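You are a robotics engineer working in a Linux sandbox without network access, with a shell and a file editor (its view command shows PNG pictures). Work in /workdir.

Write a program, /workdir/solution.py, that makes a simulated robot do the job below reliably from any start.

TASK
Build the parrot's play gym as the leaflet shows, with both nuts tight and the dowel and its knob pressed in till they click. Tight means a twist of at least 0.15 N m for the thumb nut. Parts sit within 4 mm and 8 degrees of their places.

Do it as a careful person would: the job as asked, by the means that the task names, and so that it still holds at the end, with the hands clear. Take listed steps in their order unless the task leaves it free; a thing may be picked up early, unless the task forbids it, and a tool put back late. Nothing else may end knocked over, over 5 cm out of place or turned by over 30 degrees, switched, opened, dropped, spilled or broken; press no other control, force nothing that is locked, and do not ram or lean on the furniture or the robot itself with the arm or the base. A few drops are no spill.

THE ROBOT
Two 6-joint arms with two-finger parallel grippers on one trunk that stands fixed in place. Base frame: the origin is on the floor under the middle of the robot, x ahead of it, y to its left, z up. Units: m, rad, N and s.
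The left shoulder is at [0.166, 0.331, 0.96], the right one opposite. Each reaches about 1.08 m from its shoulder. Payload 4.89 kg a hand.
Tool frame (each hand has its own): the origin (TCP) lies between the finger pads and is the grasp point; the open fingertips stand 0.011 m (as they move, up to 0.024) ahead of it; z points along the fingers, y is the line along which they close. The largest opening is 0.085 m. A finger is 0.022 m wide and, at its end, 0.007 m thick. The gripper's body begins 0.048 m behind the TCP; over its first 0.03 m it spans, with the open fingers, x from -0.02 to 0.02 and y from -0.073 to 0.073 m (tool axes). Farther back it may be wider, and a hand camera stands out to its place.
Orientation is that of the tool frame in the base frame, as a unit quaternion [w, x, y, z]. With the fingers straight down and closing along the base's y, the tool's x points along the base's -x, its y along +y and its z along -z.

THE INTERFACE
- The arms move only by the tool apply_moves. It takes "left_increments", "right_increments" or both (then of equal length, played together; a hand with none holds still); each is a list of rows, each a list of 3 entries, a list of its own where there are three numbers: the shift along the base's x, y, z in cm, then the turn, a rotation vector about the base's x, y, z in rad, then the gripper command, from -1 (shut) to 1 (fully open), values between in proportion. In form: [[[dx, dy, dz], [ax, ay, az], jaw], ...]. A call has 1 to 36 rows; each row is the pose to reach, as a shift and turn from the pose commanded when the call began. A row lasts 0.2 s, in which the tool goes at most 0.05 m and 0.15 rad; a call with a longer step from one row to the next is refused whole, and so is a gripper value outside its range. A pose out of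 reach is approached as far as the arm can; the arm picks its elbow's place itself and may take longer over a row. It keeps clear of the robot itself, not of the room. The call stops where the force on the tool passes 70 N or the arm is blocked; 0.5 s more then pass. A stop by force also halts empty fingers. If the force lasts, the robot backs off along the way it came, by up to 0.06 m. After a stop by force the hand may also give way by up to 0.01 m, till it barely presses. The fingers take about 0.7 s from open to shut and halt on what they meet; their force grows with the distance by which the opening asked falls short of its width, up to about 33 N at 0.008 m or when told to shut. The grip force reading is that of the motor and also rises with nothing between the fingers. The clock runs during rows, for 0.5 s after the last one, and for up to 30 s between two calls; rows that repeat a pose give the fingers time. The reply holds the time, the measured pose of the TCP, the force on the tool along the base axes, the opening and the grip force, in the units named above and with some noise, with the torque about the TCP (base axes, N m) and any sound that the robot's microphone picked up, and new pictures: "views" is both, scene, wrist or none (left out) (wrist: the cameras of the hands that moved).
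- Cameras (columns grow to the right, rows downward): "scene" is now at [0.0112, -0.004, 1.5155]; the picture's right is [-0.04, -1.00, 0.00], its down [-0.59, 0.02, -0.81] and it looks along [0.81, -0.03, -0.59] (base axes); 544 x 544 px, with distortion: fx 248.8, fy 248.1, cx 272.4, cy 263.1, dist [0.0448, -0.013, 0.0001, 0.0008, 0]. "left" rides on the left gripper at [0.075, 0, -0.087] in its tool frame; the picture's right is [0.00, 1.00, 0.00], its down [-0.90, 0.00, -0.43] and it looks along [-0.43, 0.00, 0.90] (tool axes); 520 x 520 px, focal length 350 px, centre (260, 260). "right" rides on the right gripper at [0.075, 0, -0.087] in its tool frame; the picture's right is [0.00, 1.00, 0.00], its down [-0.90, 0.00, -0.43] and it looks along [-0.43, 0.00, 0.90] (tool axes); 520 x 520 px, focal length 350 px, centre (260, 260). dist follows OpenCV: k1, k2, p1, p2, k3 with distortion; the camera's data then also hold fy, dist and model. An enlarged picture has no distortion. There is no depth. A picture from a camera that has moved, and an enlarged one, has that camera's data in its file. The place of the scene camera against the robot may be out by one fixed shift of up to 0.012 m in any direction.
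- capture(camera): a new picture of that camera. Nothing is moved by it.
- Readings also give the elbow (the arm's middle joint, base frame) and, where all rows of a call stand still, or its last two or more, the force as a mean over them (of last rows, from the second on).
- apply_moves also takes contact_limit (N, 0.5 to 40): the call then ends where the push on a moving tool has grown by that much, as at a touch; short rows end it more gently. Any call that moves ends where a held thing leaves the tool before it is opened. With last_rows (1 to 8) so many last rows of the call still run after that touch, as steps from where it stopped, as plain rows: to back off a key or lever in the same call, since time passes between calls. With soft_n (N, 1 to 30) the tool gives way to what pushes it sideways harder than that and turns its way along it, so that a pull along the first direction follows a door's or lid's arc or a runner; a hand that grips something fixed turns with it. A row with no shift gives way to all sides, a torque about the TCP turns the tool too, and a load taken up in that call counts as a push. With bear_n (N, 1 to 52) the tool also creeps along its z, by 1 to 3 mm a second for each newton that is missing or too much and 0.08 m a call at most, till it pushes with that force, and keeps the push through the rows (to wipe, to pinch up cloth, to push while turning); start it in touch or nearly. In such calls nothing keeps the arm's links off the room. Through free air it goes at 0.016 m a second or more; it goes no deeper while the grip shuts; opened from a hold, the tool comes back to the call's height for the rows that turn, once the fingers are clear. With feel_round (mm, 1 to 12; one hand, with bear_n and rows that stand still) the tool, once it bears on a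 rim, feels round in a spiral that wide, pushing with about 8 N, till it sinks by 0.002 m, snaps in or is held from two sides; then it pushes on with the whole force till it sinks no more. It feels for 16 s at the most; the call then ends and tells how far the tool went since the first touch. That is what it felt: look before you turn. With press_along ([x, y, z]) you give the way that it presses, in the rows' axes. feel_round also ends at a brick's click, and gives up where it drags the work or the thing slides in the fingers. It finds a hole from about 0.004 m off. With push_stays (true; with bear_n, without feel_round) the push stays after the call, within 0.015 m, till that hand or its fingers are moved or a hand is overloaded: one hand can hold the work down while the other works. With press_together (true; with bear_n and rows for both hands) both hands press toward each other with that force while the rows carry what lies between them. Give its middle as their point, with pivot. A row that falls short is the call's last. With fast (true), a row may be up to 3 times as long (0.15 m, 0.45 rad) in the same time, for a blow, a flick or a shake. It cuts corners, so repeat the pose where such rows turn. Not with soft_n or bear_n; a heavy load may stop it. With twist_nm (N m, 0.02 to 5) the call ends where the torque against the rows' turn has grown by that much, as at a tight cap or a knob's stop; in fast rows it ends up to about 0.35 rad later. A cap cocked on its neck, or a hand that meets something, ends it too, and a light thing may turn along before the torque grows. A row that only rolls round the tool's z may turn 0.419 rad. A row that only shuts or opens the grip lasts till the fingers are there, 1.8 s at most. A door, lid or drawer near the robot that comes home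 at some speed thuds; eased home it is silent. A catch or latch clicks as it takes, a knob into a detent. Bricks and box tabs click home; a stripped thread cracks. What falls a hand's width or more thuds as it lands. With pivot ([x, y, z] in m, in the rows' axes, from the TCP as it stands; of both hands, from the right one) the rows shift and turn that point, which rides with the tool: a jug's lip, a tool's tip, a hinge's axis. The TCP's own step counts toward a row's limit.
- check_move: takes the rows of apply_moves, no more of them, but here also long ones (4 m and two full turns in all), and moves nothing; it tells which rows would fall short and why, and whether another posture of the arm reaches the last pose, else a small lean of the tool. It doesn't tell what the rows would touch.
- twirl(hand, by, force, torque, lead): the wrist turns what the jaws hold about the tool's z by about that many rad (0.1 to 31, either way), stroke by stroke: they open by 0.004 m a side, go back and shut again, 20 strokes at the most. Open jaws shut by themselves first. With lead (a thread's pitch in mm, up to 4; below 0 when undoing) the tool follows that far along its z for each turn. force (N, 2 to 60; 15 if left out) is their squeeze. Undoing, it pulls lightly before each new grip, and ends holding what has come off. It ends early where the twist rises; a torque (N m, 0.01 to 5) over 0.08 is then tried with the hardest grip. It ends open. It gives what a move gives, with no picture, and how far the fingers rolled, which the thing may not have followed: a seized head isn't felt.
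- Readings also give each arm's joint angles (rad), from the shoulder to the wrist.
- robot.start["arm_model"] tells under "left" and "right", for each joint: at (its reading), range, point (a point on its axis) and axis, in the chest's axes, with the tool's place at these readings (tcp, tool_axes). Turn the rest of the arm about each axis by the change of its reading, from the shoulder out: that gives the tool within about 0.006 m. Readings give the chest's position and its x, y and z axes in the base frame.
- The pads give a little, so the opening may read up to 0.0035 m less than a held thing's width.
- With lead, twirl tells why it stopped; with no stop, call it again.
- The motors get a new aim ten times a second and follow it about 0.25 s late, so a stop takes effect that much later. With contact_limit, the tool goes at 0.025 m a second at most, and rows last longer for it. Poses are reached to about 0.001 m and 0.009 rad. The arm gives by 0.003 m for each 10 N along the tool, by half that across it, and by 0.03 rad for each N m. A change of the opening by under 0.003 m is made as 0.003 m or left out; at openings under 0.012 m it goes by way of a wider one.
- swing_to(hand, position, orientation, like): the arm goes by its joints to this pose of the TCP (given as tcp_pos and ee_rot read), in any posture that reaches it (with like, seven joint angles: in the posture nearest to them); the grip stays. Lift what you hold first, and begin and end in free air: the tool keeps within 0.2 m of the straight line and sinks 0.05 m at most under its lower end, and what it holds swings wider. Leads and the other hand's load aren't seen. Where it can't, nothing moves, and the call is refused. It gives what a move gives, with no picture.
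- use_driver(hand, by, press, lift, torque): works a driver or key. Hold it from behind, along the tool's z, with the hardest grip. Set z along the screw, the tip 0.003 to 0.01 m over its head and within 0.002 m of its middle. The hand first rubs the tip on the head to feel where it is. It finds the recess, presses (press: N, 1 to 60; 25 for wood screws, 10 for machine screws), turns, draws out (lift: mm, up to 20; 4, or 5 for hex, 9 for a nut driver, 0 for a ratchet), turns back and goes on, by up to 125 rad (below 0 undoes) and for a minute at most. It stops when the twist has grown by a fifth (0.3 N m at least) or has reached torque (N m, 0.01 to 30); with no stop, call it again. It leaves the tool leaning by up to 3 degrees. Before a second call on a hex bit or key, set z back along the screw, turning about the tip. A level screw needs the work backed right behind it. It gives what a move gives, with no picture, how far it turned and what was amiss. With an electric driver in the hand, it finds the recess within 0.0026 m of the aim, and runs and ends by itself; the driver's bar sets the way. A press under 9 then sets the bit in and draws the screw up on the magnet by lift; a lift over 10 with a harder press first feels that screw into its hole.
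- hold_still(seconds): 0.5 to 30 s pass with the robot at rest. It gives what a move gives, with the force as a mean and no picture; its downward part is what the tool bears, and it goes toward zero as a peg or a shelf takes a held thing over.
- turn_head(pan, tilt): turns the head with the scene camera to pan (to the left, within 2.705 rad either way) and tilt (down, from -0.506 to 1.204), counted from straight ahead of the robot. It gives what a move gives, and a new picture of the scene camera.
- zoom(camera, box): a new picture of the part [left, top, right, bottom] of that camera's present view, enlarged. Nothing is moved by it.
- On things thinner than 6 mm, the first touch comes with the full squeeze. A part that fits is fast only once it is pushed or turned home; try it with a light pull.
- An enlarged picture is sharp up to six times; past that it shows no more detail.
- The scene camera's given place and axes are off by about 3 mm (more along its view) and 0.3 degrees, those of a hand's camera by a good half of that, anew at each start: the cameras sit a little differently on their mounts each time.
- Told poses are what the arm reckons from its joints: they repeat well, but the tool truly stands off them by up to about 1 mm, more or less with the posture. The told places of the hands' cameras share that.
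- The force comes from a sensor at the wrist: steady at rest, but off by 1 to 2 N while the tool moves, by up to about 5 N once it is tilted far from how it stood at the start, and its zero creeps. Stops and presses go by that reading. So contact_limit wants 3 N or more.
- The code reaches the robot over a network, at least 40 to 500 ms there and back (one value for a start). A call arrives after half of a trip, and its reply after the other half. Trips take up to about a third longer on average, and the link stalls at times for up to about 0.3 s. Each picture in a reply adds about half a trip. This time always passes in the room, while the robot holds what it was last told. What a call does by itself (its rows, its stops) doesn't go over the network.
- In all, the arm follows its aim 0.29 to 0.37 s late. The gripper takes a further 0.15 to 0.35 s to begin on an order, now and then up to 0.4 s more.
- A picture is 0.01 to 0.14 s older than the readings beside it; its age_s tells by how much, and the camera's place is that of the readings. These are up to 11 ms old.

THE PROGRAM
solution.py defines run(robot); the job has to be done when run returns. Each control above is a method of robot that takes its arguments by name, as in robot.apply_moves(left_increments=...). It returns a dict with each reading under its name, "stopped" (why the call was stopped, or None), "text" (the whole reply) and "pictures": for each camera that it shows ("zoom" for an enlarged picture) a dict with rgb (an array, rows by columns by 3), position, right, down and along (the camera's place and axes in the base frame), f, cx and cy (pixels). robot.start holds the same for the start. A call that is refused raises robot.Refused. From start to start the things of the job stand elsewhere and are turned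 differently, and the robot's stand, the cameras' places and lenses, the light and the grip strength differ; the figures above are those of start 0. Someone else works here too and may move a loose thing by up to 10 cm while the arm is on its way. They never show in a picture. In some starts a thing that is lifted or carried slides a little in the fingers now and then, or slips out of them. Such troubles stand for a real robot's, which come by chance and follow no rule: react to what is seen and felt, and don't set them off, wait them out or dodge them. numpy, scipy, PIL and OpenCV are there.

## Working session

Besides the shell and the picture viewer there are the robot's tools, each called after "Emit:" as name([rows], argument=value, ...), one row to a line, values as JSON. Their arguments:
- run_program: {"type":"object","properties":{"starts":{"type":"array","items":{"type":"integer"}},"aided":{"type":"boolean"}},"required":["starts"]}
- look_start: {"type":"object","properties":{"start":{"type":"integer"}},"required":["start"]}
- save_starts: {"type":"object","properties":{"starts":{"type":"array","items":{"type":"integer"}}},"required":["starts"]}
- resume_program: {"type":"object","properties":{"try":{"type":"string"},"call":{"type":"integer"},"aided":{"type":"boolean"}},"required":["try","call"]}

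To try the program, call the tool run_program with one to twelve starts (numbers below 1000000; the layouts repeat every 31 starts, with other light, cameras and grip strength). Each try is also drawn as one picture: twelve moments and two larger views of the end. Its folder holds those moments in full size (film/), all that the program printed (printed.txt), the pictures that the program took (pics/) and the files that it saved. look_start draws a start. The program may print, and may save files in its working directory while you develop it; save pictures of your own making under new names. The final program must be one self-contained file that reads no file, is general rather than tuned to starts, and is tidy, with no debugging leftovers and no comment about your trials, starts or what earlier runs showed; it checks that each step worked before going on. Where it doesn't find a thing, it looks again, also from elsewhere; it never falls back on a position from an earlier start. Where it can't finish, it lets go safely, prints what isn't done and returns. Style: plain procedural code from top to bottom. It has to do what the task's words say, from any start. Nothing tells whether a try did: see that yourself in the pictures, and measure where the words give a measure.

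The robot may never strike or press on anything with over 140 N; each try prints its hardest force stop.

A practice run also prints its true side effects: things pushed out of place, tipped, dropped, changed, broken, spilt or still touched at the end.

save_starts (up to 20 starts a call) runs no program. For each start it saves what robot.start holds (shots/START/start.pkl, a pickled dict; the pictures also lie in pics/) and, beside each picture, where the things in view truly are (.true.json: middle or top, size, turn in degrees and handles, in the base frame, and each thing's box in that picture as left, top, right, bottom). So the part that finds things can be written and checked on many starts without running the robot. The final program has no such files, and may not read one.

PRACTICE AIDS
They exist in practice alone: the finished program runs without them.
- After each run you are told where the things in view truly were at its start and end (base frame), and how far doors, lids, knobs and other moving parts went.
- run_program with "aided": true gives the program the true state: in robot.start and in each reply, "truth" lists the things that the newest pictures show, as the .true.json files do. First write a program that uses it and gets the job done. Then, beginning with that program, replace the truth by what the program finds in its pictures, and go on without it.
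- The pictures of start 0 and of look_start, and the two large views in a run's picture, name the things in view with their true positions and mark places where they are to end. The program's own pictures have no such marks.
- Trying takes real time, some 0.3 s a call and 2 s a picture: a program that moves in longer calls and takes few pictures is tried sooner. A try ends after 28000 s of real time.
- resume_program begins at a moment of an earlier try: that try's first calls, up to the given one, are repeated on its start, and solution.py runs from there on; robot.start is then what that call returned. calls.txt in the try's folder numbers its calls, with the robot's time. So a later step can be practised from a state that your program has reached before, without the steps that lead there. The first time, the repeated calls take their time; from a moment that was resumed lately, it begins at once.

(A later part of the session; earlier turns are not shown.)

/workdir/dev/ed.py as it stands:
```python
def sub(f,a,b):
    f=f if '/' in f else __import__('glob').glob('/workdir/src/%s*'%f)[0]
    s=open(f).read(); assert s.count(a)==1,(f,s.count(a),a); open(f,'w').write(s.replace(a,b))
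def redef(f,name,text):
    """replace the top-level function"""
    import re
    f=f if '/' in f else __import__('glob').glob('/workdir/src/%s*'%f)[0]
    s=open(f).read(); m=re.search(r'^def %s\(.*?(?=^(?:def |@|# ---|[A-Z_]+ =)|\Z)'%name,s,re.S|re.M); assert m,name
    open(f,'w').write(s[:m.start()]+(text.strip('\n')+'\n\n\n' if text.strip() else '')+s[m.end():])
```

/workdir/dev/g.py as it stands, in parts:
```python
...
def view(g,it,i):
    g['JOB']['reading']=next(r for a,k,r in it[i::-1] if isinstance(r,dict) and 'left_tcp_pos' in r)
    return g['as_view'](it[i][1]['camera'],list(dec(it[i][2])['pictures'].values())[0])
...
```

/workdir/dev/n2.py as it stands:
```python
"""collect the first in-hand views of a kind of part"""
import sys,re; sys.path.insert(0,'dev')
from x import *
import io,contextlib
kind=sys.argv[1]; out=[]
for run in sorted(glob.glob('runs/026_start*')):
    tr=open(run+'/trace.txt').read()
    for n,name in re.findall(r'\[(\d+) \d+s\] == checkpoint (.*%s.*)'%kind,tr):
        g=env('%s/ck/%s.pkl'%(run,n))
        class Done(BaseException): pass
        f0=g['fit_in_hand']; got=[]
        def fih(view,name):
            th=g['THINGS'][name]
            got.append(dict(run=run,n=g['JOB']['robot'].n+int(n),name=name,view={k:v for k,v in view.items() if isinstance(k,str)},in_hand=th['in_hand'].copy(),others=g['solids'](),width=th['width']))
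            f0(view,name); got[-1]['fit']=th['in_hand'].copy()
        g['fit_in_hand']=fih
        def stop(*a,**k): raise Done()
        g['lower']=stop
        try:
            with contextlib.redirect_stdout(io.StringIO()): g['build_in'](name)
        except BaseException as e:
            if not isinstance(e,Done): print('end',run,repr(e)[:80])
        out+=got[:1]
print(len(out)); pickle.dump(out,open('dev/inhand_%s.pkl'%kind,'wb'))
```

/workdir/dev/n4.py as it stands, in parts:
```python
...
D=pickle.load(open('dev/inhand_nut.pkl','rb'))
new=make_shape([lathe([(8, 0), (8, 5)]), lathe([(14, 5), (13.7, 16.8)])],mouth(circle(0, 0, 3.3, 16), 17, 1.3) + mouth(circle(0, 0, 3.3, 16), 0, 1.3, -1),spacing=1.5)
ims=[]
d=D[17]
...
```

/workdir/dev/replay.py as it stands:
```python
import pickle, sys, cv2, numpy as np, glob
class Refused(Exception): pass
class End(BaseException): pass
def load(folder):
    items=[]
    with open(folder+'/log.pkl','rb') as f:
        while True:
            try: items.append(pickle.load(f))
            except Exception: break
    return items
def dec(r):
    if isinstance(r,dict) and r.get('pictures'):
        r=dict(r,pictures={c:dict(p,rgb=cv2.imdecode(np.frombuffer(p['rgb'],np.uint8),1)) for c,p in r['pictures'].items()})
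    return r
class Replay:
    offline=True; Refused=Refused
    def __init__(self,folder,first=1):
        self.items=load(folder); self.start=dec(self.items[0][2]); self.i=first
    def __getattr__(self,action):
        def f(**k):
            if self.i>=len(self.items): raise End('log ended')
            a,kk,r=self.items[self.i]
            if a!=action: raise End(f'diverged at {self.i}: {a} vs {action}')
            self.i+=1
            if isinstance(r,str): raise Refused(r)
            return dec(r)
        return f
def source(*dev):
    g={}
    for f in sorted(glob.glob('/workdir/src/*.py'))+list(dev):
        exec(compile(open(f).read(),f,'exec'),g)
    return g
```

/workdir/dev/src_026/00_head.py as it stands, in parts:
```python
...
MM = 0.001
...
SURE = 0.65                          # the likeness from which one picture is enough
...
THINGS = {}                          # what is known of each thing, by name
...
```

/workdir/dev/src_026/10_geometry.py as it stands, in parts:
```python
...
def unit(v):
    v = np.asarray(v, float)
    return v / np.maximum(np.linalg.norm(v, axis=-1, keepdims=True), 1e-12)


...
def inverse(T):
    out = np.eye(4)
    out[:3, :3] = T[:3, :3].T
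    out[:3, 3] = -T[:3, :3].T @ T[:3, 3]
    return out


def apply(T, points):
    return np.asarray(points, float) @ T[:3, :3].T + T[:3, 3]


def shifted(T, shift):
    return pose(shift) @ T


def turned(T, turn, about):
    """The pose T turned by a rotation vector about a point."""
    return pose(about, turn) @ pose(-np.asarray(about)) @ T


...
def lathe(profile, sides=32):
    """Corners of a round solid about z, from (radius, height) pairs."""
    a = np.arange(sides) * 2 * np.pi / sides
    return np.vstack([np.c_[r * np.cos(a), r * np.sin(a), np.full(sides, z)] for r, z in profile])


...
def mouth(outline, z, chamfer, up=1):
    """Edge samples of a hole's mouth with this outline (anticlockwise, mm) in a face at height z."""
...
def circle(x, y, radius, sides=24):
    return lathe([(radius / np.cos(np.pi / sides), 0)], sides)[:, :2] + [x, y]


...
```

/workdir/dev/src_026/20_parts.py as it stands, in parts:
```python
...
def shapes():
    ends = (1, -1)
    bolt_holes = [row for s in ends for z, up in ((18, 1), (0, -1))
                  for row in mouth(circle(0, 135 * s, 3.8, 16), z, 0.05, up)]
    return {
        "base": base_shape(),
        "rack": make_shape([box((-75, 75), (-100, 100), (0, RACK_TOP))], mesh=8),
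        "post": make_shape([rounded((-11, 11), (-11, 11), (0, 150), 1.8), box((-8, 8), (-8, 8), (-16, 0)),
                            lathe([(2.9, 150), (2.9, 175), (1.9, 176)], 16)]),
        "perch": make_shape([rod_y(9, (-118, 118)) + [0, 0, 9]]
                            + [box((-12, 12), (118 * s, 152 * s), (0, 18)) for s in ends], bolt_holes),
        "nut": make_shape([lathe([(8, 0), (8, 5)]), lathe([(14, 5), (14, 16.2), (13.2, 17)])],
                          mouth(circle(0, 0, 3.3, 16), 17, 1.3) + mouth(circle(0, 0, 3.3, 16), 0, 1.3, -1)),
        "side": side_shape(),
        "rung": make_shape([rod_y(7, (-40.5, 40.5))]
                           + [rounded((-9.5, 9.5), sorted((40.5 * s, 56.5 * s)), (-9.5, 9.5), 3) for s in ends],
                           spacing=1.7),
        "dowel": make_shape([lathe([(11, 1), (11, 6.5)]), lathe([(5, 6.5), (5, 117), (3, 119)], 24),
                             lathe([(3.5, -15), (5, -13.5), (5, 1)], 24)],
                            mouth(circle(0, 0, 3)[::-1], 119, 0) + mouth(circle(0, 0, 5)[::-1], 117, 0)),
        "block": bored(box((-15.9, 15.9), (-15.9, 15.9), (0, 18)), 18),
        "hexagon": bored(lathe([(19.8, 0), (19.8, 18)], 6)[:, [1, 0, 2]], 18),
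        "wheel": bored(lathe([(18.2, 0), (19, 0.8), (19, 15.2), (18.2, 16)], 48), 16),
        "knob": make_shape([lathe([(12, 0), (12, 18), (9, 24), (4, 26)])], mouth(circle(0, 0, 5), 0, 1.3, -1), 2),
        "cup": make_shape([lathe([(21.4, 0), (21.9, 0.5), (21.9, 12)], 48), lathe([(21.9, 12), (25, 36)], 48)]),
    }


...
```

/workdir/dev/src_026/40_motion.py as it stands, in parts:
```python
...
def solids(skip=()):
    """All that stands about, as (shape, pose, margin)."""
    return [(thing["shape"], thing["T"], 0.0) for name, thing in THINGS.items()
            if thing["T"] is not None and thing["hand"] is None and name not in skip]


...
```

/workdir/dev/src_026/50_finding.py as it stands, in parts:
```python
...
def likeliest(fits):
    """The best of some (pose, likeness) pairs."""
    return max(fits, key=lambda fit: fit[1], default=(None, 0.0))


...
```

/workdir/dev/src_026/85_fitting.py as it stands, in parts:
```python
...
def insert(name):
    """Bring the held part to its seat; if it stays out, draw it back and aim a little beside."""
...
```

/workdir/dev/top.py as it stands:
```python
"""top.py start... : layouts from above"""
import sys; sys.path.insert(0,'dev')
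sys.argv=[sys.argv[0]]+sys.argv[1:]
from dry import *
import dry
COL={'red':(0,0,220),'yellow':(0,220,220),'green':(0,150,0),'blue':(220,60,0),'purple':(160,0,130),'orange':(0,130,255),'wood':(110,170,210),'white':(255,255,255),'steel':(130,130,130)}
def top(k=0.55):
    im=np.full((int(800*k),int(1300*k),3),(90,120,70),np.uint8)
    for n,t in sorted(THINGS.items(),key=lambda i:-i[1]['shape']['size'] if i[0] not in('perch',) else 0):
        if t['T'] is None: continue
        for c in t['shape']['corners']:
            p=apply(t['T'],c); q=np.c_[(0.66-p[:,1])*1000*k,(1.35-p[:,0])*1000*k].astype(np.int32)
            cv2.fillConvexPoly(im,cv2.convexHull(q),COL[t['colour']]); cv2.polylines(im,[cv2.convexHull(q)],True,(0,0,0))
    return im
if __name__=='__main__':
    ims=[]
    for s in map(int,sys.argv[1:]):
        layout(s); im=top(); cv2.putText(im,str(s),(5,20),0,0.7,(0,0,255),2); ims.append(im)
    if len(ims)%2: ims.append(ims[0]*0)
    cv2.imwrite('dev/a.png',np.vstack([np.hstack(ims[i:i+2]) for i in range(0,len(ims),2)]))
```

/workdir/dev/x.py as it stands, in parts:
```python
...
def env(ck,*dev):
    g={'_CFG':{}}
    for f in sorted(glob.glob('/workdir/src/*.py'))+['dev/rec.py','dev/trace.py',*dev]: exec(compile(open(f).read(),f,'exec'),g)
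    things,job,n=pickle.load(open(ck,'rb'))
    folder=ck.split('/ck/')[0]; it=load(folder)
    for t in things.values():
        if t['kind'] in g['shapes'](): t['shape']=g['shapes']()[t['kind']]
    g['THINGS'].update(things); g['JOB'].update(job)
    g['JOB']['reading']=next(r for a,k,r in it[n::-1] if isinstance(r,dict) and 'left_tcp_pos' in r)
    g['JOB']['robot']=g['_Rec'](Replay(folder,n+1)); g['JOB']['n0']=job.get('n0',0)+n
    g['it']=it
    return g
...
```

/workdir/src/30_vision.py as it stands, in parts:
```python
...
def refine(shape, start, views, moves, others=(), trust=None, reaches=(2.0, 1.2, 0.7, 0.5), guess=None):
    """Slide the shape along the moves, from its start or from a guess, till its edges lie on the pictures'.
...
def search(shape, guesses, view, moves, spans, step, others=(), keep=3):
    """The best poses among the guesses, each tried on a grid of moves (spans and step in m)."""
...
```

```bash
cd /workdir; cat > /tmp/e.py <<'E'
import sys; sys.path.insert(0,'dev')
from ed import *
sub('20','''lathe([(14, 5), (14, 16.2), (13.2, 17)])],
                          mouth(circle(0, 0, 3.3, 16), 17, 1.3) + mouth(circle(0, 0, 3.3, 16), 0, 1.3, -1)),''','''lathe([(14, 5), (13.7, 16.8)])],
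                          mouth(circle(0, 0, 3.3, 16), 17, 1.3) + mouth(circle(0, 0, 3.3, 16), 0, 1.3, -1), 1.7),''')
E
python /tmp/e.py; grep -h "in hand" runs/02[456]_start*/trace.txt | python -c "
import sys,re,numpy as np
rows=[]
for l in sys.stdin:
    m=re.search(r'in hand ([-\d. ]+) d\((.*?) \| (.*?)\)',l)
    s=list(map(float,m.group(1).split())); d=list(map(float,m.group(2).split()))
    rows.append((max(s),len(s),d,l.strip()))
s=np.array([r[0] for r in rows]); print(len(s),np.percentile(s,[1,2,5,10,25,50]))
for r in rows:
    if r[0]<0.62 or np.linalg.norm(r[2])>2.5: print(r[3][:120])
" | head -90
```

```text
710 [0.6009 0.62   0.69   0.76   0.83   0.87  ]
[876 2258s]  in hand 0.15 0.12 0.15 d(3.3 0.2 0.0 | -0.0 -0.0 -0.0) ERR(2.5 0.9 -11.9 t179)
[883 2281s]  in hand 0.23 0.10 0.12 d(1.7 1.9 0.0 | 0.0 0.0 -0.0) ERR(4.8 1.8 -12.2 t180)
[885 2284s]  in hand 0.26 0.14 0.26 d(0.0 -0.1 0.0 | 0.0 0.0 -0.0) ERR(4.3 1.4 -12.4 t179)
[1139 2874s]  in hand 0.41 0.19 0.55 d(-3.0 0.0 -4.0 | -0.1 0.1 -0.9) ERR(51.8 -203.6 13.0 t0)
[480 1221s]  in hand 0.69 0.62 d(0.2 2.5 0.0 | -0.0 -0.0 0.0) ERR(-0.8 -0.4 -0.4 t171)
[803 2065s]  in hand 0.23 0.62 d(-0.1 0.0 -31.2 | 0.0 0.0 -0.0) true?
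[55 161s]  in hand 0.76 0.57 d(-2.5 0.5 -0.0 | -0.0 0.0 0.0) ERR(-1.9 1.1 -1.6 t3)
[545 1573s]  in hand 0.54 0.34 0.61 d(3.8 0.5 -2.0 | 0.6 -3.2 -0.0) ERR(-65.6 -0.7 33.7 t0)
[78 192s]  in hand 0.81 0.85 d(0.2 0.1 -3.9 | 0.0 -0.0 0.0) ERR(0.1 -0.8 -5.4 t0)
[505 1278s]  in hand 0.88 0.50 d(-2.6 -0.9 0.0 | 0.0 -0.0 0.0) ERR(1.1 -0.9 -0.0 t0)
[348 822s]  in hand 0.57 0.77 d(-0.2 0.9 -10.1 | -0.0 -0.0 0.0) ERR(0.0 0.8 0.0 t0)
[542 1220s]  in hand 0.65 0.69 d(-0.1 -0.1 -3.6 | 0.0 0.0 -0.0) ERR(0.7 -0.2 0.3 t2)
[41 138s]  in hand 0.74 0.84 d(0.3 0.5 -6.9 | 0.1 -0.0 0.0) ERR(-0.1 -0.5 1.0 t0)
[538 1450s]  in hand 0.42 0.66 d(0.3 0.6 -9.7 | 0.0 -0.0 0.0) ERR(-181.8 318.0 43.7 t0)
[526 1358s]  in hand 0.47 0.84 d(0.2 -0.4 -3.6 | 0.0 0.0 0.0) ERR(0.4 -0.3 -0.3 t0)
[591 1498s]  in hand 0.61 0.27 d(2.0 -0.2 0.0 | 0.0 0.0 0.0) ERR(3.7 -0.1 -2.0 t2)
[365 907s]  in hand 0.59 0.74 d(0.5 0.0 -3.3 | 0.0 0.0 -0.0) ERR(-0.5 0.1 0.9 t9)
[60 217s]  in hand 0.62 0.67 d(-0.1 -0.1 -2.7 | 0.0 -0.0 0.0) ERR(-0.7 0.0 -4.9 t90)
[240 691s]  in hand 0.45 0.24 0.40 d(1.5 1.4 0.0 | -0.0 0.0 -0.0) true?
[242 695s]  in hand 0.58 0.25 0.57 d(1.4 1.5 0.0 | 0.0 -0.0 0.0) true?
[297 903s]  in hand 0.60 0.51 d(0.7 -0.4 0.0 | 0.0 -0.0 0.0) true?
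[299 906s]  in hand 0.61 0.60 d(-0.4 -0.1 -0.0 | 0.0 -0.0 0.0) true?
[310 942s]  in hand 0.35 0.31 0.50 d(-0.5 -1.5 0.6 | -5.6 1.4 0.0) true?
```

```bash
cd /workdir; cat > /tmp/e.py <<'E'
import sys; sys.path.insert(0,'dev')
from ed import *
redef('75','fit_in_hand','''
def fit_in_hand(view, name):
    """See how the part sits between the pads: as it was taken, slid, swung round as well, or the other way up."""
    thing, others = THINGS[name], solids()
    shape, start, closing, tcp = thing["shape"], view["tool"] @ thing["in_hand"], view["tool"][:3, 1], view["tool"][:3, 3]
    up = unit(Z - closing * closing[2])
    moves = np.kron(np.eye(2), [np.cross(closing, up), up, closing])[[0, 1, 5, 2, 3, 4]]

    def best_fit(guesses, trust, doubt, expected=start):
        fits = [(start, 0.0)]
        for T, share, count in (refine(shape, guess, [view], moves, others, trust) for guess in guesses):
            shift = apply(T @ inverse(expected), tcp) - tcp
            aside, rise = np.linalg.norm(shift - up * (shift @ up)), max(0.0, shift @ up)
            fits.append((T, share * count / (count + 5) - doubt - 20 * aside - 30 * rise))
        return likeliest(fits)

    near = [start] + search(shape, [start], view, moves[[0, 3]], (0.003, 0.0015), 0.5 * MM, others)
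    slid = [shifted(start, -up * drop) for drop in (-0.004, -0.002, *np.arange(0.002, 0.032, 0.0025))]
    fits = [best_fit(near, (1.2 * MM, 0.2 * MM, 0.003, 0.7 * MM, 0.003, 0.003), 0.0),
            best_fit(slid, (0.7 * MM, 2 * MM, 0.002, 0.7 * MM, 0.003, 0.003), 0.06)]
    for expected in (start, turned(start, np.pi * closing, apply(start, shape["middle"]))):
        if likeliest(fits)[1] < SURE:
            swung = [turned(shifted(expected, -up * drop), closing * angle, tcp)
                     for drop in np.arange(0, 0.03, 0.007) for angle in np.radians(np.arange(-45, 46, 3))]
            fits.append(best_fit(search(shape, swung, view, moves[:2], (0.006, 0.004), MM, others, 8),
                                 (4 * MM, 4 * MM, 0.05, 0.7 * MM, 0.02, 0.02), 0.15 + 0.05 * (expected is not start), expected))
    T = likeliest(fits)[0]
    thing.update(T=T, in_hand=inverse(view["tool"]) @ T)
''')
E
python /tmp/e.py; cat > dev/n5.py <<'E'
import sys; sys.path.insert(0,'dev')
from x import *
g=env('runs/026_start48/ck/232.pkl')
D=pickle.load(open('dev/inhand_%s.pkl'%sys.argv[1],'rb'))
for d in D:
    g['solids']=lambda skip=(): d['others']
    g['THINGS'][d['name']].update(in_hand=d['in_hand'])
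    print(d['run'][5:],d['n'],'old',g['_d'](d['view']['tool']@d['in_hand'],d['view']['tool']@d['fit']),end=' ')
    g['fit_in_hand'](d['view'],d['name'])
E
OMP_NUM_THREADS=1 python dev/n5.py nut | sed 's/\[232 669s\]//; s/true?//'
```

```text
026_start33 99 old d(0.1 0.7 0.0 | 0.0 -0.0 0.0)   in hand 0.89 0.83 d(0.1 0.5 -0.0 | -0.0 0.0 0.0) 
026_start33 226 old d(0.2 -0.2 -0.0 | 0.0 -0.0 -0.0)   in hand 0.94 0.87 d(-0.3 -0.1 -0.0 | -0.0 0.0 0.0) 
026_start34 124 old d(0.3 -0.1 0.0 | -0.0 0.0 -0.0)   in hand 0.90 0.84 d(0.3 -0.1 -0.0 | -0.0 0.0 0.0) 
026_start34 193 old d(0.6 0.0 0.0 | 0.0 -0.0 0.0)   in hand 0.93 0.87 d(0.5 0.1 0.0 | 0.0 0.0 -0.0) 
026_start35 109 old d(0.3 1.4 0.0 | 0.0 -0.0 -0.0)   in hand 0.89 0.60 d(0.4 1.4 0.0 | 0.0 0.0 0.0) 
026_start35 171 old d(-0.8 -0.1 -0.0 | -0.0 0.0 -0.0)   in hand 0.93 0.84 d(-0.8 -0.1 -0.0 | -0.0 0.0 -0.0) 
026_start41 95 old d(0.4 1.4 0.0 | 0.0 -0.0 -0.0)   in hand 0.91 0.81 d(0.5 1.1 0.0 | -0.0 0.0 0.0) 
026_start41 184 old d(-0.3 0.1 -0.0 | -0.0 0.0 0.0)   in hand 0.93 0.86 d(-0.4 0.2 -0.0 | -0.0 0.0 -0.0) 
026_start42 115 old d(-0.7 0.8 -0.0 | 0.0 0.0 0.0)   in hand 0.88 0.82 d(-0.5 0.6 -0.0 | -0.0 0.0 -0.0) 
026_start42 204 old d(0.2 0.0 -0.0 | -0.0 0.0 0.0)   in hand 0.85 0.79 d(0.1 0.1 -0.0 | -0.0 0.0 0.0) 
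026_start43 112 old d(0.1 0.1 0.0 | -0.0 -0.0 0.0)   in hand 0.90 0.85 d(-0.0 0.2 -0.0 | -0.0 0.0 0.0) 
026_start43 181 old d(0.3 0.3 0.0 | 0.0 0.0 -0.0)   in hand 0.89 0.82 d(0.3 0.4 -0.0 | -0.0 0.0 -0.0) 
026_start45 102 old d(0.6 0.4 0.0 | 0.0 -0.0 0.0)   in hand 0.87 0.79 d(0.7 0.1 0.0 | -0.0 0.0 0.0) 
026_start45 199 old d(-0.0 0.2 0.0 | -0.0 -0.0 -0.0)   in hand 0.89 0.82 d(0.1 0.2 0.0 | -0.0 0.0 -0.0) 
026_start47 97 old d(0.4 1.7 -0.0 | -0.0 0.0 -0.0)   in hand 0.69 0.26 d(0.6 1.7 0.0 | -0.0 0.0 -0.0) 
026_start47 202 old d(-0.2 -0.0 -0.0 | -0.0 -0.0 -0.0)   in hand 0.92 0.87 d(-0.3 0.0 -0.0 | -0.0 0.0 -0.0) 
026_start48 129 old d(-0.3 0.2 -0.1 | -0.0 0.0 -0.0)   in hand 0.86 0.79 d(-0.3 0.5 -0.0 | -0.0 0.0 -0.0) 
026_start48 240 old d(1.5 1.4 0.0 | -0.0 0.0 -0.0)   in hand 0.46 0.75 d(0.6 -0.5 2.5 | 0.0 0.0 -0.0) 
026_start49 112 old d(0.1 -0.2 0.0 | 0.0 0.0 0.0)   in hand 0.81 0.74 d(0.6 -0.5 0.0 | -0.0 0.0 -0.0) 
026_start49 294 old d(0.2 -0.1 -0.0 | -0.0 0.0 -0.0)   in hand 0.93 0.87 d(0.2 -0.1 -0.0 | -0.0 0.0 -0.0) 
```

```bash
cd /workdir; cp -r src /tmp/src_now; sed -e "s#/workdir/src#/workdir/dev/src_026#" dev/x.py > dev/x26.py; sed -e "s/from x import/from x26 import/" -e "s/for n,name in re.findall(r'\\\\\[(\\\\d+) \\\\d+s\\\\\] == checkpoint (.\*%s.\*)'%kind,tr)/XX/" dev/n2.py > dev/n2b.py; python - <<'E'
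s=open('/workdir/dev/n2b.py').read()
import re
s=re.sub(r"for n,name in re.findall\(.*\):|XX:", lambda m: r"for n,name in re.findall(r'\[(\d+) \d+s\] == checkpoint (?!stock)(.*)',tr):", s)
s=s.replace("out+=got[:1]","out+=[d for d in got[:1]]\n        for d in got[:1]: d['others']=[(next(k for k,v in g['THINGS'].items() if v['shape'] is sh),T,gr) for sh,T,gr in d['others']]; d['view']['before']=[]; d['opening']=g['reading'](d['view']['camera'],'opening')")
open('/workdir/dev/n2b.py','w').write(s); print(s)
E
(OMP_NUM_THREADS=1 nohup python dev/n2b.py all > /tmp/n2b.log 2>&1 &)
```

```text
"""collect the first in-hand views of a kind of part"""
import sys,re; sys.path.insert(0,'dev')
from x26 import *
import io,contextlib
kind=sys.argv[1]; out=[]
for run in sorted(glob.glob('runs/026_start*')):
    tr=open(run+'/trace.txt').read()
    for n,name in re.findall(r'\[(\d+) \d+s\] == checkpoint (?!stock)(.*)',tr):
        g=env('%s/ck/%s.pkl'%(run,n))
        class Done(BaseException): pass
        f0=g['fit_in_hand']; got=[]
        def fih(view,name):
            th=g['THINGS'][name]
            got.append(dict(run=run,n=g['JOB']['robot'].n+int(n),name=name,view={k:v for k,v in view.items() if isinstance(k,str)},in_hand=th['in_hand'].copy(),others=g['solids'](),width=th['width']))
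            f0(view,name); got[-1]['fit']=th['in_hand'].copy()
        g['fit_in_hand']=fih
        def stop(*a,**k): raise Done()
        g['lower']=stop
        try:
            with contextlib.redirect_stdout(io.StringIO()): g['build_in'](name)
        except BaseException as e:
            if not isinstance(e,Done): print('end',run,repr(e)[:80])
        out+=[d for d in got[:1]]
        for d in got[:1]: d['others']=[(next(k for k,v in g['THINGS'].items() if v['shape'] is sh),T,gr) for sh,T,gr in d['others']]; d['view']['before']=[]; d['opening']=g['reading'](d['view']['camera'],'opening')
print(len(out)); pickle.dump(out,open('dev/inhand_%s.pkl'%kind,'wb'))
```

```bash
cd /workdir; cat dev/drop.py; cat dev/why.py; cat dev/showfail.py
```

```text
"""drop.py seed count [kinds] : does the planner get fallen parts to their seats?"""
from dry import *
def fallen(name,rng,way=None):
    th=THINGS[name]; ways=resting(th)[th['kind'] in('post','side','dowel'):]
    a,b=th['T'][:3,3],seat_pose(name)[:3,3]
    for _ in range(300):
        k=rng.integers(len(ways)) if way is None else way%len(ways)
        p=a+(b-a)*rng.uniform()+rng.normal(0,0.03,3); p[2]=0.74
        yaw=rng.uniform(0,360) if th['kind']!='perch' else rng.normal(0,20)
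        T=pose(p)@spin(Z,yaw)@ways[k][0]; skin=th['shape']['skin']
        best=None
        for ax in ([Z] if th['shape']['size']<0.05 else [np.cross(Z,unit((T[:3,:3]@(th['shape']['high']-th['shape']['low']>0.105))*[1,1,0]))]):
            for tilt in ([0] if ax is Z else np.arange(-24,25,1.0)):
                U=turned(T,ax*np.radians(tilt),p); c=apply(U,skin); U=shifted(U,Z*(level_under(c)-c[:,2]).max())
                h=apply(U,th['shape']['middle'])[2]
                if best is None or h<best[0]-1e-5: best=h,U,tilt
        T=best[1]
        if th['shape']['size']<0.05 and np.ptp(level_under(apply(T,skin)))>0: continue
        if room(th['shape'],T,solids([name,'base','rack']),0.002)>=0.002 and on_table(p,0.04): return T,k,best[2]
if __name__=='__main__':
  rng=np.random.default_rng(int(sys.argv[1])); kinds=sys.argv[3:] or ['post','perch','nut','side','rung','dowel','block','hexagon','wheel','knob','cup']
  for i in range(int(sys.argv[2])):
    kind_=kinds[i%len(kinds)]; s=int(rng.integers(20)); layout(s)
    name=rng.choice([n for n in ORDER if THINGS[n]['kind']==kind_])
    for n in ORDER[:ORDER.index(name)]: THINGS[n].update(T=seat_pose(n),on='base',done=True)
    T,k,tilt=fallen(name,rng); th=THINGS[name]; th.update(T=T,on=None); out=[]; t0=time.time()
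    for _ in range(4):
        p=plan_move(name,solids([name])) or plan_shift(name,source_site(name,solids([name]))) or plan_askew(name)
        if p is None: out.append('FAIL'); pickle.dump((s,name,th['T']),open('dev/fail_%s_%s.pkl'%(sys.argv[1],i),'wb')); break
        out.append('%s c%.1f %s>%s%s'%(p['hand'][0],p['cost'],desc(p['hand'],p['take'])[:3],desc(p['hand'],p['leave'])[:3],'' if p['final'] else ' l%.0f'%lean(p['target']['T'])))
        th['T']=p['target']['T']
        if p['final']: break
    else: out.append('LOOP')
    print(i,s,name,(apply(T,th['shape']['middle'])*1000).round(),'l%.0f'%lean(T),'tilt',tilt,'|',' ; '.join(out),'%.0fs'%(time.time()-t0),flush=True)
from showfail import *
for f in sys.argv[1:]:
    name=restore(f); th=THINGS[name]; t0=time.time()
    src=source_site(name,solids([name])); p=choose_grip(src,src)
    sites=list(rest_sites(name))
    good=sum(np.isfinite(totals(src,s).min()) for s in sites)
    q=plan_move(name,solids([name])) or plan_shift(name,source_site(name,solids([name]))) or plan_askew(name)
    print(f[9:-4],name,'in place:',p and (p['hand'],round(p['cost'],1),desc(p['hand'],p['take']),((inverse(src['T'])@p['take'])[:3,3]*1000).round()),'sites',len(sites),'with bound',good,'| plan',q and (round(q['cost'],1),g['_p'](q['target']['T'])),'%.0fs'%(time.time()-t0),flush=True)
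from top import *
import top as tp
def restore(f):
    s,name,T=pickle.load(open(f,'rb')); layout(s)
    for n in ORDER[:ORDER.index(name)]: THINGS[n].update(T=seat_pose(n),on='base',done=True)
    THINGS[name].update(T=T,on=None,fell=True); return name
if __name__=='__main__':
    ims=[]
    for f in sys.argv[1:]:
        name=restore(f); th=THINGS[name]; im=tp.top(0.8); k=0.8
        for c in th['shape']['corners']:
            p=apply(th['T'],c); q=np.c_[(0.66-p[:,1])*1000*k,(1.35-p[:,0])*1000*k].astype(np.int32); cv2.polylines(im,[cv2.convexHull(q)],True,(255,0,255),2)
        im=im[170:600,80:680].copy(); cv2.putText(im,f[9:-4]+' '+name,(5,20),0,0.7,(0,0,255),2); ims.append(im)
    while len(ims)%3: ims.append(ims[0]*0)
    cv2.imwrite('dev/a.png',np.vstack([np.hstack(ims[i:i+3]) for i in range(0,len(ims),3)]))
```

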